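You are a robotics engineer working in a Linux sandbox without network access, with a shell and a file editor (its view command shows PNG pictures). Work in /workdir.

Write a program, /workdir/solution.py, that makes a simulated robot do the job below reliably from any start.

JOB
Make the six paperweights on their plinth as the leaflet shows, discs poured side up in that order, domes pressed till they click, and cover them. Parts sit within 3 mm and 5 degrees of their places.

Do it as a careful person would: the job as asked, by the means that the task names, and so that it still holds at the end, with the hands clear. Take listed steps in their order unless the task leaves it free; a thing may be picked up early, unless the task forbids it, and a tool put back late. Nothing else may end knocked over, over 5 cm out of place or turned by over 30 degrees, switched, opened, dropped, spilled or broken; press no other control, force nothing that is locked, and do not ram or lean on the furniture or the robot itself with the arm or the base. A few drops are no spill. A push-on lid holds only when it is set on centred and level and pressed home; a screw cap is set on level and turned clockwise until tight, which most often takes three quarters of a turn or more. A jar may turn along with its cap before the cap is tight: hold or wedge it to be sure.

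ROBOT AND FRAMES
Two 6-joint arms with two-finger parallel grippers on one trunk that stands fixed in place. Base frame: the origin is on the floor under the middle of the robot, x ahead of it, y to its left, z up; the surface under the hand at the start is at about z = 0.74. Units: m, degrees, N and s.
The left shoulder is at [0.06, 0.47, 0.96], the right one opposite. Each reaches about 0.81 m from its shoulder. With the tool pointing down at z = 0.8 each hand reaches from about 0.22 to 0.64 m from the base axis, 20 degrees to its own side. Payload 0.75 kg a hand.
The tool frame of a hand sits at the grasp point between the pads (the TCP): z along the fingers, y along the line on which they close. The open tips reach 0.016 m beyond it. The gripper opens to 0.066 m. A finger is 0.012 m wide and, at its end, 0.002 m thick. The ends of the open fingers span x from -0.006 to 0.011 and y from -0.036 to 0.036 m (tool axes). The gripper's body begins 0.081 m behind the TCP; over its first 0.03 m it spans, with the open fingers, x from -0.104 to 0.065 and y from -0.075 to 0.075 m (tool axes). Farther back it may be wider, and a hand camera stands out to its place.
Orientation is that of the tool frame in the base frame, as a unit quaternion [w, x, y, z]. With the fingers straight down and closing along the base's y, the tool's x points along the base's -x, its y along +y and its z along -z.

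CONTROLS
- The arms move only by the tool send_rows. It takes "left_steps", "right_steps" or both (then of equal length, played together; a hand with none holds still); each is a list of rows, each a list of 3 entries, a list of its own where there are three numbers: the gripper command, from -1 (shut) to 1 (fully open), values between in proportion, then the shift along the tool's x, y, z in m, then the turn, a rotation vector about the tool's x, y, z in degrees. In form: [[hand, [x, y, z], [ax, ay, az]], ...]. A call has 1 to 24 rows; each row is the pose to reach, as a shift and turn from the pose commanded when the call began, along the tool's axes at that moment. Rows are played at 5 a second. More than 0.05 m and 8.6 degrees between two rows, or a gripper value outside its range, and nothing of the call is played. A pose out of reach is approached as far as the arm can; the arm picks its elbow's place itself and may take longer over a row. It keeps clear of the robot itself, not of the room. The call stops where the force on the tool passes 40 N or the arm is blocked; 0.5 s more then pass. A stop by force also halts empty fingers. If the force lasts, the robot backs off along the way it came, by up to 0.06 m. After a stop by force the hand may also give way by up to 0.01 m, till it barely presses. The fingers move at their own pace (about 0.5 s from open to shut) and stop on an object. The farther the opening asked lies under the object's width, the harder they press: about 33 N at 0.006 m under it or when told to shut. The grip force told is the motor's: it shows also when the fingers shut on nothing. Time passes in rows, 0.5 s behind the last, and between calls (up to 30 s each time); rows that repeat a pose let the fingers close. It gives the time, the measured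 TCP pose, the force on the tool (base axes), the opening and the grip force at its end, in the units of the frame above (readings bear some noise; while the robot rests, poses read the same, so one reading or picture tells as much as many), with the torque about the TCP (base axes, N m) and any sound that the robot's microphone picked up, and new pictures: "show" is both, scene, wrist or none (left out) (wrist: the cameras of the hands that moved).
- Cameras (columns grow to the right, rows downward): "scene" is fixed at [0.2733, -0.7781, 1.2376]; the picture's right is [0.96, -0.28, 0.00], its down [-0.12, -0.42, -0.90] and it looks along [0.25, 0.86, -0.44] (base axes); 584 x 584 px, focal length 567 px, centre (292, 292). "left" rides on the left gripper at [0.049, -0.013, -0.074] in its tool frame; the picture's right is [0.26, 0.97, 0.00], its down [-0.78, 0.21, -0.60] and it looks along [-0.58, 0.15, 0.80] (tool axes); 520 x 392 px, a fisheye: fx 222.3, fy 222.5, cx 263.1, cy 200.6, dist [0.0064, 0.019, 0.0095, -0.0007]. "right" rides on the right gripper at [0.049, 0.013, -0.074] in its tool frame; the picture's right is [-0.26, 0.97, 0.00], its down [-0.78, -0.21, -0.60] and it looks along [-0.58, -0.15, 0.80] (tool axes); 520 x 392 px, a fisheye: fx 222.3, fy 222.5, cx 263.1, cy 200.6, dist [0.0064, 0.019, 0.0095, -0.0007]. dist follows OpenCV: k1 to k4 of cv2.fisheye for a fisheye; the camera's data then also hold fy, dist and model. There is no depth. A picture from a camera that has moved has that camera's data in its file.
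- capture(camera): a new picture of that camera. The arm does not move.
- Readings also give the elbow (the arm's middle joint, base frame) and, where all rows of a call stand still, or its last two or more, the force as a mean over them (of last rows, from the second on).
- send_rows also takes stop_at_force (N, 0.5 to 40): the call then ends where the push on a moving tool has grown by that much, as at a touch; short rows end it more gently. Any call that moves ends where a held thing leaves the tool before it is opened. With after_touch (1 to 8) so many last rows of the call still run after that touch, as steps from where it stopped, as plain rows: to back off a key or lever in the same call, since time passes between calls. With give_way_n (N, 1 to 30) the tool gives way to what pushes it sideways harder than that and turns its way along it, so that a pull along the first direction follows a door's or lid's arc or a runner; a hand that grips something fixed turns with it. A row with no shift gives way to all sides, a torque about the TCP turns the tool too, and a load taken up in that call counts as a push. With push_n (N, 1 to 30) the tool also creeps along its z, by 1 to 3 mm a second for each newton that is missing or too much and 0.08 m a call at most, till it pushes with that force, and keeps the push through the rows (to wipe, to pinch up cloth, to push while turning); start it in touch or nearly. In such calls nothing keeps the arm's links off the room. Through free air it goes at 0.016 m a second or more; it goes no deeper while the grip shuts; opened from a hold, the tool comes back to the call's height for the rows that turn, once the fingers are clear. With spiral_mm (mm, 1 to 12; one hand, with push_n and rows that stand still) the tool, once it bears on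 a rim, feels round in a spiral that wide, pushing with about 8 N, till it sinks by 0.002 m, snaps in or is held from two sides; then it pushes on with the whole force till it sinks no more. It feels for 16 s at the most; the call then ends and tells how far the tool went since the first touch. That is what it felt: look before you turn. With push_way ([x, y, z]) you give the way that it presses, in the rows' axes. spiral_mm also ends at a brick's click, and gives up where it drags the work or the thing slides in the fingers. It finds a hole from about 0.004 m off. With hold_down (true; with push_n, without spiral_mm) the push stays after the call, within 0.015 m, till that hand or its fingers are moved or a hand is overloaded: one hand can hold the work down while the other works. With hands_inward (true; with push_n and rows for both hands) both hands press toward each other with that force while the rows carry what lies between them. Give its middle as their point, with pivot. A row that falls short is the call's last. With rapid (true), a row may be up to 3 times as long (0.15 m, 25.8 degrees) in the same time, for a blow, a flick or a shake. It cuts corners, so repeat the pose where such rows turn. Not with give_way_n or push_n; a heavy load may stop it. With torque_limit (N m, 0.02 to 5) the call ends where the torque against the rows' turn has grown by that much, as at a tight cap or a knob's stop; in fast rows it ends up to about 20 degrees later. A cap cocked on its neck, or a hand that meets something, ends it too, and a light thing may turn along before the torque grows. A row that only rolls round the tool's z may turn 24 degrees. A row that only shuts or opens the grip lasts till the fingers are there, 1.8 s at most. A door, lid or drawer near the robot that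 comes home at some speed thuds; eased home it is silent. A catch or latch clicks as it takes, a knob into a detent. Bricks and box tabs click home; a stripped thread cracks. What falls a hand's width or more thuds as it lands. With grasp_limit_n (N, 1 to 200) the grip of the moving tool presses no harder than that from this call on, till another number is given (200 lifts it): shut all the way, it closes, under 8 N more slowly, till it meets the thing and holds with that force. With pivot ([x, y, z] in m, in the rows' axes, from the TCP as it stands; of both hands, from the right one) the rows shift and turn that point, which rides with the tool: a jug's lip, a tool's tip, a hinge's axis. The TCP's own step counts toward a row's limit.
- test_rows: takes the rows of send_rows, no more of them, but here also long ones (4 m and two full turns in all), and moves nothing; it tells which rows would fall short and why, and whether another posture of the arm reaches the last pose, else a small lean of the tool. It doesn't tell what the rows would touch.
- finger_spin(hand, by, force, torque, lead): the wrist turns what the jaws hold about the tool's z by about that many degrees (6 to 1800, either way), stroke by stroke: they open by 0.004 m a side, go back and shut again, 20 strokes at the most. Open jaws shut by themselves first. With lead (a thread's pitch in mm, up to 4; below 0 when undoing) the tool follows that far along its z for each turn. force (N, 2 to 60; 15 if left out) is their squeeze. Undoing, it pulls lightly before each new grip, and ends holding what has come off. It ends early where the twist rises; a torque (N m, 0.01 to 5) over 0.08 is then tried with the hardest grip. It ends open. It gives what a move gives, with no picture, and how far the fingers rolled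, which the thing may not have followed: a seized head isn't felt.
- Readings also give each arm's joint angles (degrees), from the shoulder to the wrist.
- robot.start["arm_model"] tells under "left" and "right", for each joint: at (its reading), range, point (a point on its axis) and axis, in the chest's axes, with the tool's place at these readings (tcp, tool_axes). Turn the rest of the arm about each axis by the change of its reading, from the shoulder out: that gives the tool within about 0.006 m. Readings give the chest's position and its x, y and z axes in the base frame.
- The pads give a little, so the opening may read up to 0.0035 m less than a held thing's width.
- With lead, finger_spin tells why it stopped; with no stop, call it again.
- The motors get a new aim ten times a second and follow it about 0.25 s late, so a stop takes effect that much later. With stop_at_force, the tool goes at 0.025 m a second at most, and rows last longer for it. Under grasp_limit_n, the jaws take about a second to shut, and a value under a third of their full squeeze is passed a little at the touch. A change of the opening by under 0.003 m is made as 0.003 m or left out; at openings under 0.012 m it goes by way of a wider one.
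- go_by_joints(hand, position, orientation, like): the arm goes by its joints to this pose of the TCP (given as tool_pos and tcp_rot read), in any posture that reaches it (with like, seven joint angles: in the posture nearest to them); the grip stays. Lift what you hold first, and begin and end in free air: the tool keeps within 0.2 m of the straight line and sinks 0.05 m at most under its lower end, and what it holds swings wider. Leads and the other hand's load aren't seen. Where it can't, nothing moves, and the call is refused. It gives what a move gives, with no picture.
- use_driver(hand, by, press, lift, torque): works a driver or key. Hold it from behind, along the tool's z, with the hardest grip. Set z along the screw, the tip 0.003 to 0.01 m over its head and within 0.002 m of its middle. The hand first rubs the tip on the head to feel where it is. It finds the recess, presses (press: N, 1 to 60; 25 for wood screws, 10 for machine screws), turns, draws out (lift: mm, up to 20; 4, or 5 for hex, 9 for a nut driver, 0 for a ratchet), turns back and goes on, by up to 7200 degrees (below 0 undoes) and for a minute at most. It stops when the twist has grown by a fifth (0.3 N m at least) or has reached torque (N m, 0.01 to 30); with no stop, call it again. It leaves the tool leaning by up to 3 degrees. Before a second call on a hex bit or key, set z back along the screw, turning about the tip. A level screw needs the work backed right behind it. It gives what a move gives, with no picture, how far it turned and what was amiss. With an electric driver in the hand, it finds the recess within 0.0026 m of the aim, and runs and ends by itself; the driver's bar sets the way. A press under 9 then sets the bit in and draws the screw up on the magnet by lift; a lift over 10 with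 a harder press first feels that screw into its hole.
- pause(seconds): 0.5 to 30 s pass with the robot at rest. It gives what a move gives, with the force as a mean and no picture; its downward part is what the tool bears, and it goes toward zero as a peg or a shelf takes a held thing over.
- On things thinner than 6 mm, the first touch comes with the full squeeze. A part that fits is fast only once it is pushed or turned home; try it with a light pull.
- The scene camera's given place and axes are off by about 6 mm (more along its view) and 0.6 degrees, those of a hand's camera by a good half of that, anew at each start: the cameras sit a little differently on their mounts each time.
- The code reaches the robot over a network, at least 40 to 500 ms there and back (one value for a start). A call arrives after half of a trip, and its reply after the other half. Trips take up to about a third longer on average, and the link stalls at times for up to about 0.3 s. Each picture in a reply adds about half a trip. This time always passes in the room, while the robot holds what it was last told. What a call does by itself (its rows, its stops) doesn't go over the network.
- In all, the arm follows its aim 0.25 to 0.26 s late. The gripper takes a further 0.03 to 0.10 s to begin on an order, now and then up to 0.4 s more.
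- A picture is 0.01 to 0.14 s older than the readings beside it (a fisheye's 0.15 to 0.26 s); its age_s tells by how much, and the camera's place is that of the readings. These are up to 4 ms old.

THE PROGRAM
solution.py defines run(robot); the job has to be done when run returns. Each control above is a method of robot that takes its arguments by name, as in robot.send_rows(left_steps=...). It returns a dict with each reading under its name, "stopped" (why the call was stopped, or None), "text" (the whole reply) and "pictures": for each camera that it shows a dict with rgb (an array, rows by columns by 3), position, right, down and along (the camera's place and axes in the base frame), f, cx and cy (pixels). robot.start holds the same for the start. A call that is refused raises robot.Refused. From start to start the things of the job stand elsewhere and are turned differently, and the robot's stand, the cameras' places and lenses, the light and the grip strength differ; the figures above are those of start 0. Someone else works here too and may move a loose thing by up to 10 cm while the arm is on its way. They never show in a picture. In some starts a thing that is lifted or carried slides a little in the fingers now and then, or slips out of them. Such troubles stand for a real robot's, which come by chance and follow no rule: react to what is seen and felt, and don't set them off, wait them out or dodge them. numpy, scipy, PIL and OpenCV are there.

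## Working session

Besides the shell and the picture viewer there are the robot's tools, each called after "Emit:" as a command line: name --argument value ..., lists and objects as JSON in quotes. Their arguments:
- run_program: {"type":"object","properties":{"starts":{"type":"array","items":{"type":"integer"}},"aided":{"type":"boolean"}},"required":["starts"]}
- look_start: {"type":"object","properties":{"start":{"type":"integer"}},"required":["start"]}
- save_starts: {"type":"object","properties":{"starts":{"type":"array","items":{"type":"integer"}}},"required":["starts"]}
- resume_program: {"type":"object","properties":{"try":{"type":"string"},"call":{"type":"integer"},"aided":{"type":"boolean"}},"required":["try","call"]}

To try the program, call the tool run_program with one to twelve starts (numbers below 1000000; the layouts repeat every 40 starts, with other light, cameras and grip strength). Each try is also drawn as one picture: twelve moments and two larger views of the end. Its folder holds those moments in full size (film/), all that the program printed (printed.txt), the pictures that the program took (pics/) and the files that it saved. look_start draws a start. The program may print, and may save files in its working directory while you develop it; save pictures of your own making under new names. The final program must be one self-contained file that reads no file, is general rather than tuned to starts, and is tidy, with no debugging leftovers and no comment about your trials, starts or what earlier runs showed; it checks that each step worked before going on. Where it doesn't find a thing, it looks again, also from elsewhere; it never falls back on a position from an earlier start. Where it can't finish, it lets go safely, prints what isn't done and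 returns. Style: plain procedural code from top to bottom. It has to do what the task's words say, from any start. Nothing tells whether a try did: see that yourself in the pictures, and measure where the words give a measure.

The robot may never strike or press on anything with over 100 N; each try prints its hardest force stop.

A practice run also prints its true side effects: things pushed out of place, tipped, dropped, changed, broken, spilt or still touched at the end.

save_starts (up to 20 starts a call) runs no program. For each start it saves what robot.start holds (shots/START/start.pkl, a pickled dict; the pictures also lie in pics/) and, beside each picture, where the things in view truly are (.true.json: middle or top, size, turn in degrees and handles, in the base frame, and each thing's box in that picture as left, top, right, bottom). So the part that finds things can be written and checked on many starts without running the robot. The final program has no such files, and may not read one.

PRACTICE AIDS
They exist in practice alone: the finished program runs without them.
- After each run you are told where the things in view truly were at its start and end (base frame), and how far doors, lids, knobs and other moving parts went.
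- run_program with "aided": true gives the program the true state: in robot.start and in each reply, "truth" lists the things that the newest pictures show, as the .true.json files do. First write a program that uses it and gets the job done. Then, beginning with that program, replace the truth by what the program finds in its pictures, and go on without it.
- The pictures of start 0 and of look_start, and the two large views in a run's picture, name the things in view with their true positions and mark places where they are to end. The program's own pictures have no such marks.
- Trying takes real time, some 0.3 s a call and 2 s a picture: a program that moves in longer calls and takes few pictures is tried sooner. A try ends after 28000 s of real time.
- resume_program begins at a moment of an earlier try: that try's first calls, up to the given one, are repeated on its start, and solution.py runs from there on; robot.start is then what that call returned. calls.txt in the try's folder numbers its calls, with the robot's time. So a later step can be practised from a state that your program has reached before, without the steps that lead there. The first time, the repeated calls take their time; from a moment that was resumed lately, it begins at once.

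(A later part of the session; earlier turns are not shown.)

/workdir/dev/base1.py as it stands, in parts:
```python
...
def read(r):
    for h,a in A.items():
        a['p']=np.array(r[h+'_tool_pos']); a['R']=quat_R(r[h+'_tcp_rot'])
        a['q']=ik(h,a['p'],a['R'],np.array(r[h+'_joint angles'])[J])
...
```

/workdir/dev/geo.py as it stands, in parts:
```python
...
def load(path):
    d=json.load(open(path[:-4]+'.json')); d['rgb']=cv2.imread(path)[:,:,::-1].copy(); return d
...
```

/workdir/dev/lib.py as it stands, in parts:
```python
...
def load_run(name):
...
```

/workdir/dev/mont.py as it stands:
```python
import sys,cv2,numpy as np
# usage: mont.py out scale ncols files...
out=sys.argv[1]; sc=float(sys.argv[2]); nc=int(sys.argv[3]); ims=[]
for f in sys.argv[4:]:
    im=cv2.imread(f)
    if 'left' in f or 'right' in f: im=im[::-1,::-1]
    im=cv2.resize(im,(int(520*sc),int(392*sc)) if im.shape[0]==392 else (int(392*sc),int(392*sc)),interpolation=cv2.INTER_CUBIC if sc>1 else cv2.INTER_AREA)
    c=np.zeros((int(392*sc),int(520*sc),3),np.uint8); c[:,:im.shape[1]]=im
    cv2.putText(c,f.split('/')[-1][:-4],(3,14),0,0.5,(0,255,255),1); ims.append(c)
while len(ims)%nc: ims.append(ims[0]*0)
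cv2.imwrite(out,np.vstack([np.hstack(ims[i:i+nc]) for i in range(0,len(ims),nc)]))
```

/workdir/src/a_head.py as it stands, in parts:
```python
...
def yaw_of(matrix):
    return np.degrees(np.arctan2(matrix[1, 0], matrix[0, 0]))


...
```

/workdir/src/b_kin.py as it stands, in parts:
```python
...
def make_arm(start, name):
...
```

```bash
cd /workdir && cat src/d_plinth.py src/e_parts.py
```

```text
# ---------------------------------------------------------------- the plinth

def slot_centre(colour):
    return np.r_[PLACES[colour], 0] * MM


def fit_plinth(view, pos, rot, spread, filled=(), hidden_by=()):
    """Fit the plate's edge and the rims of the empty recesses, less what the given cylinders hide."""
    rims = [circle_edges(RECESS_RADIUS, 0, 24, -1, slot_centre(c)) for c in PLACES if c not in filled]
    edges = np.vstack([box_edges(PLATE_HALF, 0, (44, 30), 1)] + rims)

    def model(place, axes):
        points = edges[:, :3] @ axes.T + place
        clear = np.ones(len(points), bool)
        for foot, radius, height in hidden_by:
            clear &= ~crosses_cylinder(points - foot, view['pos'] - foot, radius, 0, height)
        return edges[clear]
    return fit_edges(view, model, pos, rot, spread, view['image'].min(2), faint=5.0, tries=24000)


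def crosses_cylinder(points, eye, radius, low, high):
    """Whether the lines from the points to the eye pass through an upright cylinder about the origin."""
    way = eye - points
    rise = np.maximum(way[:, 2], 1e-6)
    first, last = np.maximum((low - points[:, 2]) / rise, 0), np.minimum((high - points[:, 2]) / rise, 1)
    nearest = -(points[:, :2] * way[:, :2]).sum(1) / ((way[:, :2] ** 2).sum(1) + 1e-12)
    closest = points[:, :2] + np.clip(nearest, first, last)[:, None] * way[:, :2]
    return (last > first) & (np.linalg.norm(closest, axis=1) < radius)


def sight_axes(view, point):
    """Axes whose z runs from the camera to a point."""
    along = unit(point - view['pos'])
    across = unit(np.cross(view['rot'][:, 1], along))
    return np.stack([across, np.cross(along, across), along], 1)


def search_plinth(view, centre, half):
    """Look all over an area for a bright plate with a darker border; gives the best fit, or None."""
    step = 3 * MM
    colours, seen, cells = top_view(view, centre, half, PLATE_Z, step)
    pale, seen = colours.min(2) * seen, seen.astype(np.float32)
    grid = np.stack(np.meshgrid(*[np.arange(-48, 49) * step] * 2, indexing='ij'), -1)
    guesses = []
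    for yaw in range(0, 180, 5):
        beyond = (np.abs(grid @ yawed(yaw)[:2, :2]) - PLATE_HALF).max(2)
        means = []
        for zone in ((beyond < -4 * MM) & (beyond > -25 * MM), (beyond > 3 * MM) & (beyond < 14 * MM)):
            kernel = zone.astype(np.float32) / zone.sum()
            share = cv2.filter2D(seen, -1, kernel, borderType=cv2.BORDER_CONSTANT)
            means.append(cv2.filter2D(pale, -1, kernel, borderType=cv2.BORDER_CONSTANT) / (share + 1e-3))
        score = (means[0] - means[1]) * np.minimum(share, 0.7)
        spot = np.unravel_index(score.argmax(), score.shape)
        guesses.append((score[spot], yaw, cells[spot]))
    tried, fits = [], []
    for _, yaw, pos in sorted(guesses, key=lambda guess: -guess[0]):
        if len(tried) < 4 and all(flat_distance(pos, p) > 0.02 or abs(wrapped(yaw - y, 180)) > 12 for p, y in tried):
            tried.append((pos, yaw))
            spread = np.vstack([spread_of([4, 4, 4], [0, 0, 0]), spread_of([0, 0, 0], [5, 5, 16], sight_axes(view, pos))])
            fits.append(fit_plinth(view, pos, yawed(yaw), spread))
    best = max(fits, key=lambda fit: fit['quality'] * np.sqrt(fit['count']))
    return best if best['quality'] > 0.4 and best['count'] > 90 else None


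# ---------------------------------------------------------------- calibration

def calibrate_eye(arm, views):
    """Find where the camera sits on the hand, from the outline of the open fingers."""
    corners = FINGER_OUTLINE[:4] * MM + [0, views[0]['opening'] / 2, 0]
    edges = np.vstack([line_edges(corners[i] * [1, side, 1], corners[i + 1] * [1, side, 1], count, side)
                       for side in (-1, 1) for i, count in enumerate((14, 8, 14))])
    view = views[0]
    fit = fit_edges(view, lambda pos, rot: edges, view['tool_pos'], view['tool_rot'],
                    spread_of([0.15, 0.15, 0.15], [3.5, 3.5, 3.5]), np.max([v['image'] for v in views], 0),
                    faint=10.0, tries=30000, masked=False)
    note('eye', arm['name'], fit['quality'], view['tool_rot'].T @ (fit['pos'] - view['tool_pos']) / MM)  #DBG
    if fit['quality'] > 0.45:
        arm['eye'] = view['tool_rot'].T @ (view['pos'] - fit['pos'])
    return fit['quality'] > 0.45


def record_sighting(arm, view, fit, stand):
    """Keep where the plate's corners lay for the camera; stand tells apart the plinth's places."""
    corners = np.array([[x * PLATE_HALF[0], y * PLATE_HALF[1], 0] for x in (-1, 1) for y in (-1, 1)]) * 0.7
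    arm['sightings'].append(dict(joints=view['joints'], stand=stand, corners=corners,
                                 seen=(corners @ fit['rot'].T + fit['pos'] - view['pos']) @ view['rot'],
                                 pose=np.r_[fit['pos'][:2] / MM, yaw_of(fit['rot'])]))


def calibrate_joints(arm):
    """Find the joints' errors that make all sightings agree on a level plate; gives its latest pose."""
    stands = {s['stand']: s['pose'] for s in arm['sightings']}

    def misses(x):
        poses = dict(zip(stands, x[5:].reshape(-1, 3)))
        out = [x[:5] / 3.0]
        for s in arm['sightings']:
            pos, rot, _ = chain(arm, s['joints'] + np.r_[0, x[:5]])
            plate = s['corners'] @ yawed(poses[s['stand']][2]).T + np.r_[poses[s['stand']][:2] * MM, PLATE_Z]
            out.append(((s['seen'] @ arm['eye_axes'].T + arm['eye']) @ rot.T + pos - plate).ravel() / (2 * MM))
        return np.concatenate(out)
    answer = least_squares(misses, np.r_[arm['errors'][1:], np.ravel(list(stands.values()))], loss='soft_l1')
    x = answer.x
    note('joints', arm['name'], x[:5], x[5:], 'rms', np.sqrt((answer.fun[5:].reshape(-1, 12) ** 2).mean(1)) * 2)  #DBG
    arm['errors'] = np.r_[0, x[:5]]
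    return np.r_[x[-3:-1] * MM, PLATE_Z], yawed(x[-1])


# ---------------------------------------------------------------- round parts

def fit_part(view, kind, pos, rot, spread, hidden_by=(), tries=6000):
    """Fit the circles and the flanks of a round part, whose pose is that of the middle of its underside."""
    shape = SHAPES[kind]
    circles = np.vstack([circle_edges(r * MM, z * MM, 44) for r, z in shape['circles']])

    def model(place, axes):
        eye = (view['pos'] - place) @ axes
        edges = [circles]
        for radius, low, high in np.array(shape['solids']) * MM:
            if np.hypot(*eye[:2]) > 1.5 * radius:
                for way in (-1, 1):
                    angle = np.arctan2(eye[1], eye[0]) + way * np.arccos(radius / np.hypot(*eye[:2]))
                    x, y = radius * np.cos(angle), radius * np.sin(angle)
                    edges.append(line_edges([x, y, low], [x, y, high], 3))
        edges = np.vstack(edges)
        points, hidden = edges[:, :3], np.zeros(len(edges), bool)
        for radius, low, high in np.array(shape['solids']) * MM:
            hidden |= crosses_cylinder(points, eye, radius - 0.03 * MM, low, high - 0.03 * MM)
        if 'bore' in shape:
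            mouth = points + (eye - points) * ((high - points[:, 2]) / (eye[2] - points[:, 2]))[:, None]
            inside = np.hypot(*points[:, :2].T) < (shape['bore'][0] + 0.1) * MM
            hidden[inside] = np.hypot(*mouth[inside, :2].T) > (shape['bore'][0] + 0.01) * MM
        for foot, radius, height in hidden_by:
            hidden |= crosses_cylinder(points @ axes.T + place - foot, view['pos'] - foot, radius, 0, height)
        return edges[~hidden]
    return fit_edges(view, model, pos, rot, spread, faint=4.0, tries=tries)


def colours_at(view, fit, radius, z, near_side=False):
    """The colours on a circle of a fitted part, as far as they are in view."""
    ring = circle_edges(radius * MM, z * MM, 36)[:, :3] @ fit['rot'].T
    keep = is_free(view, ring + fit['pos'])
    if near_side:
        keep &= unit(at_height(view['pos'] - fit['pos'], 0)) @ ring.T > 0.3 * radius * MM
    return sample(view['image'], project(view, ring + fit['pos']))[0][keep]


def warmth(colours):
    """About 0 for steel, 0.4 for wood and 1 for brass."""
    return np.log((colours[..., 0] + 8) / (colours[..., 2] + 8))


def name_part(view, kind, fit):
    """What a fitted round thing is, by its colours: a setting, a dome, a disc's colour, or None."""
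    if kind == 'disc':
        colours = np.vstack([colours_at(view, fit, r, 7) for r in (5, 9, 12.5)] + [colours_at(view, fit, 15, 4.5, True)])
        if len(colours) < 40:
            return None
        hue, saturation, _ = cv2.cvtColor(np.clip(colours[None], 0, 255) / 255, cv2.COLOR_RGB2HSV)[0].T
        vivid = saturation >= np.percentile(saturation, 70)
        mean = (saturation * np.exp(1j * np.radians(hue)))[vivid].mean()
        fit['tone'] = (np.degrees(np.angle(mean)) % 360, abs(mean))  #DBG
        return min(HUES, key=lambda c: abs(wrapped(np.degrees(np.angle(mean)) - HUES[c]))) if abs(mean) > 0.2 else None
    ring = np.vstack([colours_at(view, fit, 20, 11.5), colours_at(view, fit, 21.3, 8, True)])
    middle = np.vstack([colours_at(view, fit, r, 15) for r in (7, 13)])
    if min(len(ring), len(middle)) < 16:
        return None
    fit['tone'] = (np.percentile(warmth(ring), 70), np.median(warmth(middle)))  #DBG
    if np.percentile(warmth(ring), 70) > 0.68:
        return 'dome'
    return 'setting' if np.median(warmth(middle)) < 0.27 else None


def round_spots(view, centre, half, kind):
    """The places in an area about which edges run in circles of a part's size, the clearest first."""
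    step, (inner, outer, z) = 1.25 * MM, {'disc': (14, 16.5, 0.762)}.get(kind, (15.5, 22, 0.762))
    colours, seen, cells = top_view(view, centre, half, z, step)
    colours = cv2.GaussianBlur(colours, (0, 0), 0.8)
    slope = cv2.Sobel(colours, -1, 0, 1) / 8 + 1j * cv2.Sobel(colours, -1, 1, 0) / 8
    doubled = (slope ** 2).mean(2) / ((np.abs(slope) ** 2).mean(2) + 6) * seen
    grid = np.add.outer(np.arange(-20, 21), 1j * np.arange(-20, 21)) * step / MM
    ring = (np.abs(grid) >= inner) & (np.abs(grid) <= outer)
    kernel = ring * np.exp(2j * np.angle(grid)) / ring.sum()
    score = sum(cv2.filter2D(np.float32(part(doubled)), -1, np.float32(part(kernel))) for part in (np.real, np.imag))
    peaks = (score == ndimage.maximum_filter(score, 25)) & (score > 0.22)
    order = np.argsort(-score[peaks])[:24]
    return [at_height(cell, 0.756 if kind == 'disc' else BOARD_Z) for cell in cells[peaks][order]]


def measure_part(view, kind, pos, shift, tries=6000):
    """Fit a part that lies about a place, level if that explains the picture, or else tilted."""
    along = unit(pos - view['pos'])
    place = np.vstack([spread_of([0, 0, 0], [shift, shift, 0]), np.r_[0, 0, 0, along / abs(along[2]) * 3 * MM]])
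    level = fit_part(view, kind, pos, np.eye(3), np.vstack([spread_of([1, 1, 0], [0, 0, 0]), place]), tries=tries)
    tilted = fit_part(view, kind, pos, np.eye(3), np.vstack([spread_of([12, 12, 0], [0, 0, 0]), place]), tries=2 * tries)
    return tilted if tilted['quality'] > level['quality'] + 0.05 else level


def tilt_of(rot):
    return float(np.degrees(np.arccos(np.clip(rot[2, 2], -1, 1))))


def find_parts(view, centre, half, discs):
    """The discs, or else the settings and domes, that a picture shows in an area."""
    found = []
    for pos in round_spots(view, centre, half, 'disc' if discs else 'setting'):
        kind = 'disc' if discs else name_part(view, 'setting', dict(pos=pos, rot=np.eye(3))) or 'setting'
        fit = measure_part(view, kind, pos, 2.5, tries=3000)
        fit.update(kind=kind, name=name_part(view, kind, fit))
        DBG.setdefault('cands', []).append(fit)  #DBG
        if fit['name'] and (discs or fit['name'] == kind) and fit['quality'] > 0.42 and fit['count'] > 40:
            found.append(fit)
    return found
```

```bash
cd /workdir && cat src/f_motion.py src/g_plinth_steps.py dev/lib.py dev/dbg.py dev/build.py dev/exp10.py
```

```text
# ---------------------------------------------------------------- moving

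def play(robot, arm, aims, grip=None, look=False, **options):
    """Send joint aims to the arm as rows. Gives the last reply."""
    arm['grip'] = arm['grip'] if grip is None else float(np.clip(grip, -1, 1))
    aims = list(aims) + [aims[-1]] * look
    while aims:
        pos, rot, _ = chain(arm, arm['aim'])
        rows = []
        for aim in aims[:24]:
            to, axes, _ = chain(arm, aim)
            rows.append([arm['grip'], (rot.T @ (to - pos)).tolist(), np.degrees(turn_of(rot.T @ axes)).tolist()])
        last, aims = aims[len(rows) - 1], aims[24:]
        reply = robot.send_rows(**{arm['name'] + '_steps': rows}, show='wrist' if look and not aims else 'none', **options)
        read_arm(arm, reply)
        arm['aim'] = last
        trace(arm, reply)  #DBG
        if reply['stopped']:
            arm['aim'], arm['load'] = arm['joints'].copy(), np.zeros(6)
            break
    return reply


def follow(robot, arm, path, grip=None, look=False, push=None):
    """Lead the joints along a path of readings, each aimed ahead by what its friction holds back.

    With push, the tool is in touch with something and is to bear on it with that force (N, base axes).
    """
    load = np.zeros(6) if push is None else np.degrees(np.degrees(push @ chain(arm, path[-1])[2][:3]) / STIFFNESS)
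    aim, anchor, way, run, aims = arm['aim'] - arm['load'], arm['joints'], np.zeros(6), np.zeros(6), []
    for index, joints in enumerate(path):
        step = joints - anchor
        moving = np.abs(step) > 0.03
        run = np.where(moving & (np.sign(step) != way), 0, run) + np.abs(step) * moving
        way = np.where(moving, np.sign(step), way)
        anchor = np.where(moving, joints, anchor)
        aim = np.where(moving, joints - arm['sag'] + way * FRICTION, aim)
        aims.append(aim + arm['load'] + (load - arm['load']) * min(1, (index + 1) / min(3, len(path))))
    arm['load'] = load
    reply = play(robot, arm, aims, grip, look)
    miss = arm['joints'] - path[-1]
    if push is None and not reply['stopped']:
        arm['sag'] = arm['sag'] + 0.6 * np.clip(miss, -1.5, 1.5) * (run > [0.1, 0.4, 0.6, 0.6, 0.5, 0.6])
    keep('move', hand=arm['name'], joints=arm['joints'], aim=arm['aim'], way=way, run=run, free=push is None, opening=arm['opening'], step=path[-1] - path[max(-3, -len(path))])  #DBG
    note('   miss', miss, (chain(arm, arm['joints'])[0] - chain(arm, path[-1])[0]) @ yawed(bearing(arm, tool_pose(arm)[0])) / MM)  #DBG
    return reply


def path_through(arm, poses, stride):
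    """Joint readings along straight lines through true tool poses, slowing toward the end."""
    pos, rot = tool_pose(arm)
    joints, path = arm['joints'] + arm['errors'], []
    for index, (to, axes) in enumerate(poses):
        twist = turn_of(axes @ rot.T)
        count = int(max(1, np.ceil(np.linalg.norm(to - pos) / stride), np.ceil(np.linalg.norm(twist) / 0.11)))
        shares = list(np.arange(1, count + 1) / count)
        if index == len(poses) - 1:
            shares[-1:] = [1 - 0.45 / count, 1 - 0.15 / count, 1]
        for share in shares:
            joints = solve_joints(arm, pos + share * (to - pos), turn(share * twist) @ rot, joints)
            path.append(joints - arm['errors'])
        pos, rot = to, axes
    return path


def move(robot, arm, poses, grip=None, look=False, stride=0.03, push=None):
    return follow(robot, arm, path_through(arm, poses, stride), grip, look, push)


def travel(robot, arm, pos, rot, grip=None, look=False, height=0.86):
    """Go to a pose by way of a safe height. The wrist rolls the way that keeps it within its range."""
    now, axes = tool_pose(arm)
    z = max(height, min(now[2], pos[2]))
    first, last = at_height(now, max(z, now[2])), at_height(pos, max(z, pos[2]))
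    (roll, lean), (new_roll, new_lean) = attitude(arm, now, axes), attitude(arm, pos, rot)
    count = int(max(1, np.ceil(flat_distance(now, pos) / 0.06), np.ceil(abs(new_roll - roll) / 40)))
    poses = [(first, axes)] if now[2] < z - 2 * MM else []
    for share in np.arange(1, count) / count:
        point = first + share * (last - first)
        between = roll + share * (new_roll - roll)
        slant = max(lean + share * (new_lean - lean), least_lean(arm, point, between))
        poses.append((point, pointing_down(arm, point, between, slant)))
    poses.append((last, rot))
    return move(robot, arm, poses + [(pos, rot)] * bool(pos[2] < z - MM), grip, look)


def set_opening(robot, arm, opening, look=False, **options):
    return play(robot, arm, [arm['aim']] * 2, grip_for(opening), look, **options)


def grip_for(opening):
    return 2 * opening / FULL_OPENING - 1


def view_of(robot, arm, reply):
    """The picture that came with a reply, or else a new one."""
    picture = reply['pictures'].get(arm['name']) or robot.capture(camera=arm['name'])['pictures'][arm['name']]
    view = dict(make_view(arm, picture), reply=reply)
    keep_view(arm, view, picture, reply)  #DBG
    return view


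def look_at(robot, arm, point, distance, lean=0.0, roll=0.0, ahead=5.0):
    """Take a picture with a point in the clear part of it, below the fingers."""
    sight = np.array([-np.sin(np.radians(ahead)), 0, np.cos(np.radians(ahead))])
    for slant in np.arange(lean, 60, 4):
        rot = pointing_down(arm, point, roll, slant)
        pos = point - rot @ (arm['eye'] + distance * sight)
        if can_reach(arm, pos, rot):
            break
    return view_of(robot, arm, travel(robot, arm, pos, rot, 1.0, look=True))


def park(robot, arm):
    pos = at_height(arm['base'] + [0.26, 0, 0], 0.98)
    travel(robot, arm, pos, pointing_down(arm, pos), height=0.93)


# ---------------------------------------------------------------- step 1: the plinth

def facing(rot, yaw):
    """Of the two turns in which the plinth looks the same, the one nearer to a yaw."""
    return rot if abs(wrapped(yaw_of(rot) - yaw)) <= 90 else rot @ yawed(180)


def find_plinth(robot, arm, job):
    """Look for the plinth, first where it was last seen, then all over the table's middle."""
    spots = [job['plinth'][0]] if 'plinth' in job else []
    spots += [np.array([x, y, PLATE_Z]) for x, y in ((0.52, 0.02), (0.42, 0.0), (0.56, 0.1), (0.56, -0.1), (0.34, 0.0))]
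    for spot in spots:
        view = look_at(robot, arm, spot, 0.31, lean=12.0)
        if 'first_view' in arm and calibrate_eye(arm, [view, arm['first_view']]):
            del arm['first_view']
            view = view_of(robot, arm, view['reply'])
        fit = search_plinth(view, (0.46, 0.02), (0.3, 0.3))
        if fit:
            fit['rot'] = facing(fit['rot'], yaw_of(job['plinth'][1]) if 'plinth' in job else -90.0)
            job['stand'] += 1
            record_sighting(arm, view, fit, job['stand'])
            job['plinth'] = calibrate_joints(arm)
            return
    raise Failed('the plinth was not found')


def sight_plinth(robot, arm, job, viewpoints):
    """Look at the plinth from several sides, to learn its place and the errors of the arm's joints."""
    for distance, lean, roll in viewpoints:
        pos, rot = job['plinth']
        view = look_at(robot, arm, pos, distance, lean, roll, ahead=12.0)
        spread = np.vstack([spread_of([2, 2, 2], [0, 0, 0]), spread_of([0, 0, 0], [5, 5, 5])])
        fit = fit_plinth(view, pos, rot, spread)
        note('sight', fit['quality'], fit['count'], (fit['pos'] - pos) / MM)  #DBG
        if fit['quality'] > 0.45 and fit['count'] > 80 and flat_distance(fit['pos'], pos) < 0.02:
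            record_sighting(arm, view, fit, job['stand'])
            job['plinth'] = calibrate_joints(arm)
        else:
            find_plinth(robot, arm, job)


def choose_pinch(arm, pos, rot):
    """The tool pose that pinches the plate between two recesses: nearly upright, and in line with the pull."""
    bridges = [((x, 0), 0) for x in (-66, 0, 66)] + [((x, y), 90) for x in (-33, 33) for y in (-33, 33)]
    options = []
    for centre, yaw in bridges:
        tip = pos + rot @ np.r_[centre, 0] * MM - UP * RECESS_DEPTH
        roll = wrapped(yaw_of(rot) + yaw - bearing(arm, tip), 180)
        for lean in range(0, 41, 2):
            axes = yawed(bearing(arm, tip) + roll) @ turn([0, -np.radians(lean), 0]) @ np.diag([-1.0, 1.0, -1.0])
            tcp = tip - axes @ [PAD_X + 0.15 * MM * lean, 0, TIP]
            if can_reach(arm, tcp + 0.006 * unit(at_height(tcp - arm['base'], 0)), axes):
                options.append((lean + 0.05 * abs(roll) + 0.2 * abs(tip[1] - pos[1]) / MM, tcp, axes))
                break
    if not options:
        raise Failed('the plinth is out of reach')
    return min(options, key=lambda option: option[0])[1:]


def drag_plinth(robot, arm, job, goal):
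    """Pinch the plinth and slide it toward a goal: straight back from between the boards, then sideways."""
    pos, rot = job['plinth']
    tcp, axes = choose_pinch(arm, pos, rot)
    view = view_of(robot, arm, travel(robot, arm, tcp + UP * 0.03, axes, 1.0, look=True))
    fit = fit_plinth(view, pos, rot, spread_of([1, 1, 1], [3, 3, 2]))
    note('pinch', fit['quality'], fit['count'], (fit['pos'] - pos) / MM, attitude(arm, tcp, axes))  #DBG
    if fit['quality'] < 0.4:
        return
    tcp = fit['pos'] + fit['rot'] @ rot.T @ (tcp - pos)
    move(robot, arm, [(tcp + UP * 0.012, axes)], grip_for(0.046))
    move(robot, arm, [(tcp, axes)], stride=0.006, push=-2 * UP)
    set_opening(robot, arm, 0.0)
    start = tool_pose(arm)[0]
    lean = np.degrees(np.arccos(-axes[2, 2]))
    length = min(pos[0] - goal[0], 0.1) if lean > 9 else pos[0] - goal[0]
    sideways = (goal[1] - pos[1]) * (lean <= 9)
    count, pull = int(np.ceil(max(abs(length), abs(sideways)) / 0.03)), 4.5
    for step in range(1, count + 2):
        if not 0.016 < arm['opening'] < 0.028:
            break
        share = min(1.0, step / count)
        to = start + [-length * share, sideways * np.clip(1 - (1 - share) * abs(length) / 0.06, 0, 1), 0]
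        way = unit(at_height(to - tool_pose(arm)[0], 0))
        if step > count and flat_distance(to, tool_pose(arm)[0]) < 0.01:
            break
        move(robot, arm, [(to, axes)], stride=0.012, push=pull * way + UP)
        pull = float(np.clip(pull + 0.15 * (to - tool_pose(arm)[0]) @ way / MM, 0, 10))
        note('drag', (tool_pose(arm)[0] - start) / MM, pull, arm['opening'])  #DBG
    follow(robot, arm, [arm['joints']] * 3, push=0 * UP)
    set_opening(robot, arm, 0.04)
    now, axes = tool_pose(arm)
    job['plinth'] = (pos + at_height(now - start, 0), rot)
    move(robot, arm, [(now + UP * 0.04, axes)])


def bring_plinth(robot, arms, job):
    """Draw the plinth to the middle of the table's near side and calibrate both arms on it."""
    park(robot, arms['right'])
    arm = arms['left']
    find_plinth(robot, arm, job)
    if job['plinth'][0][1] < -0.015:
        park(robot, arm)
        arm = arms['right']
        find_plinth(robot, arm, job)
    sight_plinth(robot, arm, job, [(0.21, 0, 40), (0.21, 0, -40)])
    side = float(np.clip(job['plinth'][0][1], -0.01, 0.02))
    for _ in range(6):
        pos, rot = job['plinth']
        goal = np.array([max(0.31, 0.205 + np.abs(rot[0, :2]) @ PLINTH_HALF), side])
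        if flat_distance(pos, goal) < 0.018:
            break
        drag_plinth(robot, arm, job, goal)
        find_plinth(robot, arm, job)
    else:
        raise Failed('the plinth could not be drawn within reach')
    job['plinth'] = (pos, facing(rot, -90.0))
    job['stand'] += 1
    around = [(0.19, 0, 55), (0.15, 0, 0), (0.19, 0, -55)]
    sight_plinth(robot, arm, job, around)
    for other in (arms['right'], arms['left']):
        if other is not arm:
            arm['plinth'] = job['plinth']
            park(robot, arm)
            find_plinth(robot, other, job)
            sight_plinth(robot, other, job, around)
            other['plinth'] = job['plinth']
            park(robot, other)
            break

# offline loader: the program's sources as one namespace, and helpers to look at fits
import glob,pickle,json,sys,os,time
for _f in sorted(glob.glob('/workdir/src/*.py')): exec(compile(open(_f).read(),_f,'exec'))
np.set_printoptions(precision=2,suppress=True,linewidth=200)
def old_run(name):
    return pickle.load(open(f'/workdir/runs/{name}/log.pkl','rb'))
def overlay(view,fits,S=3,box=None,text='',size=None):
    im=np.clip(view['image'],0,255).astype(np.uint8)
    px=[project(view,f['edges'][:,:3]@f['rot'].T+f['pos']) for f in fits if f and 'edges' in f]
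    if box is None: box=(0,0,520,392)
    elif np.isscalar(box):
        c=((px[0].max(0)+px[0].min(0))/2).astype(int) if px else (260,196)
        x0=int(np.clip(c[0]-box,0,520-2*box)); y0=int(np.clip(c[1]-box,0,392-2*box)); box=(x0,y0,x0+2*box,y0+2*box)
    x0,y0,x1,y1=box
    im=cv2.resize(im[y0:y1,x0:x1],None,fx=S,fy=S,interpolation=cv2.INTER_CUBIC)
    for p,col in zip(px,[(255,0,0),(0,200,0),(0,80,255),(255,0,255),(0,255,255),(255,255,0)]*5):
        for u in (p-[x0,y0]+0.5)*S: cv2.circle(im,(int(u[0]),int(u[1])),1,col,-1)
    im=im[::-1,::-1].copy(); cv2.putText(im,str(text),(3,14),0,0.5,(0,255,255),1); return im
def sheet(ims,nc,out='/workdir/v/a.png'):
    h=max(i.shape[0] for i in ims); w=max(i.shape[1] for i in ims)
    ims=[np.pad(i,((0,h-i.shape[0]),(0,w-i.shape[1]),(0,0))) for i in ims]
    while len(ims)%nc: ims.append(ims[0]*0)
    cv2.imwrite(out,np.vstack([np.hstack(ims[i:i+nc]) for i in range(0,len(ims),nc)])[:,:,::-1])
def note(*a): print(*a)
def keep(*a,**k): pass
def load_run(name):
    d=glob.glob(f'/workdir/runs/{name}*')[0]; V={}; K=[]
    with open(d+'/views.pkl','rb') as f:
        while True:
            try: e=pickle.load(f)
            except Exception: break
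            if 'tag' in e: K.append(e)
            else: V[e['n']]=e
    return V,K
def get_view(e):
    v=make_view(e['arm'],dict(e['picture'],rgb=cv2.imdecode(e['picture']['rgb'],1))); v['truth']=e['truth']; v['arm']=e['arm']; return v
DBG={}
def sub(f,a,b):
    f='/workdir/src/'+f if not f.startswith('/') else f
    f=glob.glob(f+'*')[0]; s=open(f).read(); assert a in s,(f,a); open(f,'w').write(s.replace(a,b))

import pickle, os, time
np.set_printoptions(precision=2, suppress=True, linewidth=220)
DBG = dict(log=open('log.txt', 'w'), views=open('views.pkl', 'wb'), n=0, call=0, truth=[], tag='')
def fmt(x):
    if isinstance(x, (float, np.floating)): return '%.3g' % x if abs(x) < 1 else '%.1f' % x
    if isinstance(x, (tuple, list)): return '(' + ' '.join(fmt(y) for y in x) + ')'
    if isinstance(x, np.ndarray) and x.ndim == 1: return '[' + ' '.join('%.2f' % y if abs(y) < 10 else '%.1f' % y for y in x) + ']'
    return str(x)
def note(*a): print('c%d v%d' % (DBG['call'], DBG['n'] - 1), *[fmt(x) for x in a], file=DBG['log'], flush=True)
def trace(arm, reply):
    DBG['call'] += 1
    DBG['truth'] = reply.get('truth', DBG['truth'])
    extra = [l for l in reply['text'].split('\n') if not l.startswith(('left', 'right', 'chest', 'clock', '(stops so far')) and l.strip() and 'picture' not in l and len(l) < 300]
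    if reply['stopped'] or extra: note('REPLY', reply['stopped'], extra, reply[arm['name'] + '_contact_force'])
def keep_view(arm, view, picture, reply):
    if DBG.get('last') is picture: DBG['n'] -= 1
    DBG['last'] = picture
    light = {k: v for k, v in arm.items() if k not in ('first_view', 'sightings')}
    pic = dict(picture, rgb=cv2.imencode('.png', picture['rgb'])[1])
    pickle.dump(dict(n=DBG['n'], call=DBG['call'], arm=light, picture=pic, truth=reply.get('truth'), clock=reply.get('clock')), DBG['views']); DBG['views'].flush()
    DBG['n'] += 1
def keep(tag, **things):
    pickle.dump(dict(tag=tag, n=DBG['n'] - 1, **things), DBG['views']); DBG['views'].flush()
# build.py [final | extra files...]: src/*.py -> solution.py
import sys,glob,re
src=''.join(open(f).read() for f in sorted(glob.glob('/workdir/src/*.py')))
if sys.argv[1:]==['final']:
    src=''.join(l for l in src.splitlines(True) if '#DBG' not in l)
else:
    src+=open('/workdir/dev/dbg.py').read()+''.join(open(f).read() for f in sys.argv[1:])
src=re.sub(r'\n{4,}','\n\n\n',src).rstrip()+'\n'
compile(src,'solution.py','exec'); open('/workdir/solution.py','w').write(src); print(src.count('\n'),'lines')
def run(robot):
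    arms={n:make_arm(robot.start,n) for n in ('left','right')}
    for n,a in arms.items(): a['first_view']=make_view(a,robot.start['pictures'][n])
    job=dict(stand=0)
    bring_plinth(robot,arms,job)
    for n,pts in (('left',[(0.55,0.24),(0.55,0.40)]),('right',[(0.52,-0.24),(0.66,-0.24)])):
        for p in pts:
            look_at(robot,arms[n],np.r_[p,0.755],0.27,lean=8); keep('survey')
        park(robot,arms[n])
    keep('state',arms=arms,job=job)
```

```bash
cd /workdir && ls runs/ runs/011_start3 runs/011_start3/pics | head -80; cat dev/t3.py; cat runs/011_start3/log.txt | grep -v miss | head -60; ls shots | head -30
```

```text
runs/:
002_start1
003_start0
004_start5
004_start6
005_start5
006_start6
007_start6
008_start2
008_start9
009_start9
010_start9
011_start2
011_start3

runs/011_start3:
calls.txt
film
film.png
log.txt
pics
printed.txt
solution.py
views.pkl

runs/011_start3/pics:
000_left.json
000_left.png
000_right.json
000_right.png
000_scene.json
000_scene.png
002_left.json
002_left.png
006_right.json
006_right.png
007_right.json
007_right.png
009_right.json
009_right.png
010_right.json
010_right.png
025_right.json
025_right.png
026_right.json
026_right.png
049_right.json
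049_right.png
050_right.json
050_right.png
062_right.json
062_right.png
063_right.json
063_right.png
065_right.json
065_right.png
066_right.json
066_right.png
069_left.json
069_left.png
071_left.json
071_left.png
072_left.json
072_left.png
074_left.json
074_left.png
078_left.json
078_left.png
079_left.json
079_left.png
082_right.json
082_right.png
083_right.json
083_right.png
exec(open('/workdir/dev/lib.py').read())
V,K=load_run('011_start3'); S=[k['n'] for k in K if k['tag']=='survey']
ims=[]
for n in (S[0],S[2]):
    v=get_view(V[n]); left=v['arm']['name']=='left'; DBG['cands']=[]; t=time.time()
    F=find_parts(v,(0.57,0.3 if left else -0.26),(0.26,0.28),not left); print(time.time()-t)
    for f in DBG['cands']:
        t=min(v['truth'],key=lambda t:flat_distance(t['centre'],f['pos']))
        print(f['kind'],f['name'],(f['pos']*1e3).round(),'q %.2f'%f['quality'],f['count'],'tilt %.0f'%tilt_of(f['rot']),np.array(f.get('tone',0)),'|',t['name'][:12],round(flat_distance(t['centre'],f['pos'])*1e3),t['tilt'])
    ims.append(overlay(v,F,2.4,(100,10,410,220)))
sheet(ims,2)
c2 v0 eye left 0.774 [-1.92 -0.55 0.07]
c2 v0 joints left [0.27 0.47 -4.97 0.68 -0.72] [605.1 -19.8 -73.1] rms [0.19]
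c4 v1 eye right 0.761 [1.01 -1.27 -3.25]
c4 v1 joints right [0.18 -0.41 0.81 -1.16 0.30] [596.6 -32.7 -78.1] rms [0.10]
c5 v2 sight 0.725 245 [0.26 -0.19 -1.80]
c5 v2 joints right [-0.37 0.41 0.68 -1.32 0.60] [595.5 -34.6 -78.4] rms [0.52 0.49]
c6 v3 sight 0.729 284 [0.13 -0.71 0.04]
c6 v3 joints right [-0.37 0.39 0.68 -1.28 0.26] [595.4 -35.0 -78.0] rms [0.54 0.54 0.29]
c7 v4 pinch 0.707 206 [0.74 0.28 -0.22] (-25.9 16.1)
c11 v4 drag [-24.0 -4.63 -0.04] 5.2 0.0219
c12 v4 drag [-48.1 -4.55 0.08] 5.6 0.0219
c13 v4 drag [-75.6 -3.45 0.09] 5.5 0.0219
c14 v4 drag [-98.8 -2.52 0.69] 5.8 0.0219
c18 v5 joints right [-0.36 0.36 0.75 -1.24 0.12] [595.1 -34.8 -77.9 520.2 -38.7 -83.9] rms [0.59 0.49 0.30 0.18]
c19 v6 pinch 0.727 202 [-0.20 0.18 -1.31] (-36.2 -0)
c23 v6 drag [-23.4 -2.87 0.37] 5.0 0.022
c24 v6 drag [-48.3 -3.31 0.25] 4.8 0.0219
c25 v6 drag [-70.1 -3.11 0.30] 4.9 0.0219
c26 v6 drag [-95.6 -2.19 0.03] 4.6 0.022
c27 v6 drag [-115.1 -3.18 0.11] 4.9 0.0219
c28 v6 drag [-141.6 -3.06 -0.06] 4.7 0.022
c29 v6 drag [-165.1 4.31 0.31] 4.7 0.0222
c30 v6 drag [-176.7 11.6 0.30] 6.7 0.0219
c31 v6 REPLY stopped in row 6 (right hand): the arm was blocked; the commanded pose is now the measured one (stops so far: 1 stopped in row 6 (right hand): the arm was blocked; the commanded pose is now the measured one) (-1.2 0 -1.0)
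c31 v6 drag [-193.0 23.8 0.09] 9.7 0.0219
c32 v6 REPLY stopped in row 4 (right hand): the arm was blocked; the commanded pose is now the measured one (stops so far: 2 stopped in row 4 (right hand): the arm was blocked; the commanded pose is now the measured one) (-0.4 1.0 -0.6)
c32 v6 drag [-202.3 30.8 0.19] 11.0 0.0219
c33 v6 REPLY None (stops so far: 2) (-0.6 1.7 -1.6)
c34 v6 REPLY None (stops so far: 2) (-1.6 -0.6 -0.8)
c35 v6 REPLY None (stops so far: 2) (0.7 1.8 -6.8)
c36 v6 REPLY None (stops so far: 2) (2.9 4.6 -4.5)
c36 v7 joints right [-0.09 -0.13 0.93 -1.06 -0.22] [595.3 -33.4 -77.6 519.9 -37.2 -83.5 340.3 -10.4 -92.5] rms [0.64 0.48 0.33 0.14 0.39]
c37 v7 REPLY None (stops so far: 2) (1.7 2.3 3.2)
c37 v8 pinch 0.69 197 [-0.70 1.07 -1.88] (28.7 -0)
c38 v8 REPLY None (stops so far: 2) (2.7 2.3 3.5)
c39 v8 REPLY None (stops so far: 2) (-2.6 -4.5 9.4)
c40 v8 REPLY None (stops so far: 2) (-2.2 -6.7 10.6)
c41 v8 REPLY None (stops so far: 2) (15.9 4.9 -5.3)
c41 v8 drag [-13.7 3.21 0.35] 5.2 0.022
c42 v8 REPLY None (stops so far: 2) (14.1 10.3 -6.8)
c42 v8 drag [-39.4 8.31 0.74] 3.8 0.022
c43 v8 REPLY None (stops so far: 2) (-5.0 -3.4 -6.7)
c44 v8 REPLY None (stops so far: 2) (0.7 1.8 -3.2)
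c45 v8 REPLY None (stops so far: 2) (0.6 1.7 -6.9)
c46 v8 REPLY None (stops so far: 2) (6.6 12.7 0)
c46 v9 joints right [0.24 -0.74 1.00 -0.82 -0.37] [595.9 -32.4 -77.5 520.3 -36.1 -83.3 340.9 -8.41 -92.3 298.1 1.76 -93.6] rms [0.69 0.50 0.34 0.13 0.46 0.41]
c47 v9 REPLY None (stops so far: 2) (-7.1 -15.7 -1.3)
c47 v10 sight 0.724 245 [-1.29 -0.57 -1.94]
c47 v10 joints right [0.00 -0.45 1.27 -0.58 -1.00] [593.1 -32.8 -76.9 516.9 -36.6 -82.7 337.6 -10.3 -91.7 294.7 -0.51 -93.0 294.5 -0.45 -93.2] rms [0.81 0.48 0.40 0.17 0.47 0.48 0.64]
c48 v10 REPLY None (stops so far: 2) (0.3 1.2 4.7)
c48 v11 sight 0.722 212 [0.49 0.42 -1.31]
c48 v11 joints right [-0.15 -0.22 1.38 -0.55 -1.34] [591.9 -33.0 -76.6 515.5 -36.8 -82.3 336.2 -11.1 -91.4 293.3 -1.60 -92.7 293.8 -1.04 -92.8] rms [0.89 0.47 0.47 0.28 0.47 0.54 0.48 0.60]
c49 v11 REPLY None (stops so far: 2) (4.7 8.2 -5.1)
c49 v12 sight 0.691 260 [0.03 -0.55 -1.21]
c49 v12 joints right [-0.13 -0.29 1.45 -0.46 -1.59] [591.5 -32.9 -76.3 514.9 -36.6 -82.0 335.7 -11.0 -91.2 292.7 -1.63 -92.5 293.5 -1.18 -92.6] rms [0.95 0.49 0.50 0.34 0.53 0.49 0.38 0.56 0.67]
c50 v12 REPLY None (stops so far: 2) (2.7 0.2 -3.2)
c51 v12 REPLY None (stops so far: 2) (-6.3 14.0 -5.8)
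c51 v13 joints left [0.68 -0.38 -5.40 1.29 -0.63] [607.4 -17.0 -72.9 306.7 4.70 -89.2] rms [0.14 0.29]
c52 v13 REPLY None (stops so far: 2) (-8.4 14.7 -0.3)
c52 v14 sight 0.563 263 [-0.75 0.72 -2.55]
0
1
10
11
12
13
14
15
16
17
18
19
2
3
4
5
6
7
8
9
```

View /workdir/start0/pics/000_scene.png

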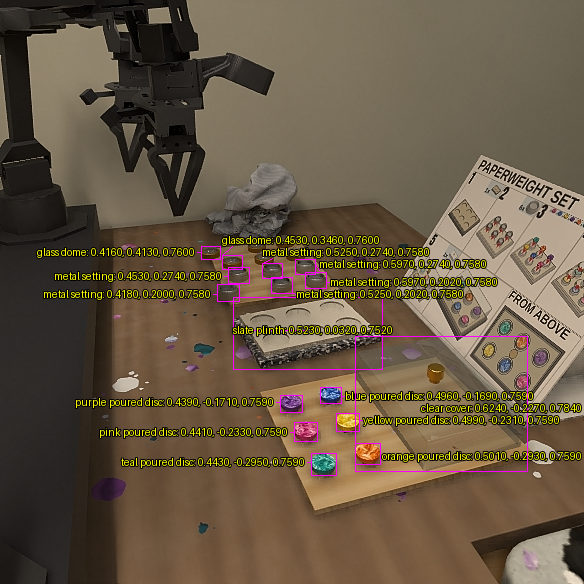

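```bash
cd /workdir && cat > dev/t4.py <<'E'
exec(open('/workdir/dev/lib.py').read())
V,K=load_run('011_start3'); st=[k for k in K if k['tag']=='state'][0]
for n,a in st['arms'].items(): print(n,a['base'],a['point'][1]+a['chest'],a['sag'],a['errors'],a['plinth'][0],yaw_of(a['plinth'][1]))
for s in range(20):
    S=pickle.load(open(f'/workdir/shots/{s}/start.pkl','rb'))
    T=json.load(open(glob.glob(f'/workdir/shots/{s}/pics/*scene.true.json')[0]))
    T=T if isinstance(T,list) else T['things']
    a=make_arm(S,'left')
    print(s,a['base'],[ (t['name'][:4],t.get('tilt')) for t in T if t.get('tilt')])
print(T[0])
E
python3 dev/t4.py
```

```text
left [0.06 0.47 0.91] [0.06 0.47 0.96] [-0.59 -0.15  0.28  0.58 -0.07 -0.83] [ 0.   -0.32  1.02 -4.53  1.25 -2.72] [0.3  0.01 0.77] -91.17815671941426
right [ 0.06 -0.47  0.91] [ 0.06 -0.47  0.96] [-0.04  1.07 -0.75 -0.01  0.39  0.15] [ 0.   -0.13 -0.29  1.45 -0.46 -1.59] [ 0.29 -0.    0.77] -92.60005228565123
0 [0.06 0.47 0.91] []
1 [0.06 0.47 0.91] []
2 [0.06 0.47 0.91] [('glas', 21)]
3 [0.06 0.47 0.91] [('glas', 20)]
4 [0.06 0.47 0.91] []
5 [0.06 0.47 0.91] [('meta', 21)]
6 [0.06 0.47 0.91] []
7 [0.06 0.47 0.91] [('meta', 22)]
8 [0.06 0.47 0.91] [('meta', 17)]
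9 [0.06 0.47 0.91] []
10 [0.06 0.47 0.91] []
11 [0.06 0.47 0.91] []
12 [0.06 0.47 0.91] [('meta', 24)]
13 [0.06 0.47 0.91] []
14 [0.06 0.47 0.91] [('glas', 23)]
15 [0.06 0.47 0.91] [('glas', 21)]
16 [0.06 0.47 0.91] [('glas', 22)]
17 [0.06 0.47 0.91] []
18 [0.06 0.47 0.91] []
19 [0.06 0.47 0.91] [('meta', 22)]
{'name': 'slate plinth', 'centre': [0.566, 0.071, 0.752], 'size': [0.216, 0.15, 0.025], 'yaw': -101.0, 'tilt': 0, 'foot_top_z': [0.74, 0.765], 'box': [214, 337, 305, 379]}
```

```bash
cd /workdir && python3 dev/mont.py v/a.png 1 2 runs/011_start3/pics/078_left.png runs/011_start3/pics/079_left.png runs/011_start3/pics/082_right.png runs/011_start3/pics/083_right.png
```

```text
(no output)
```

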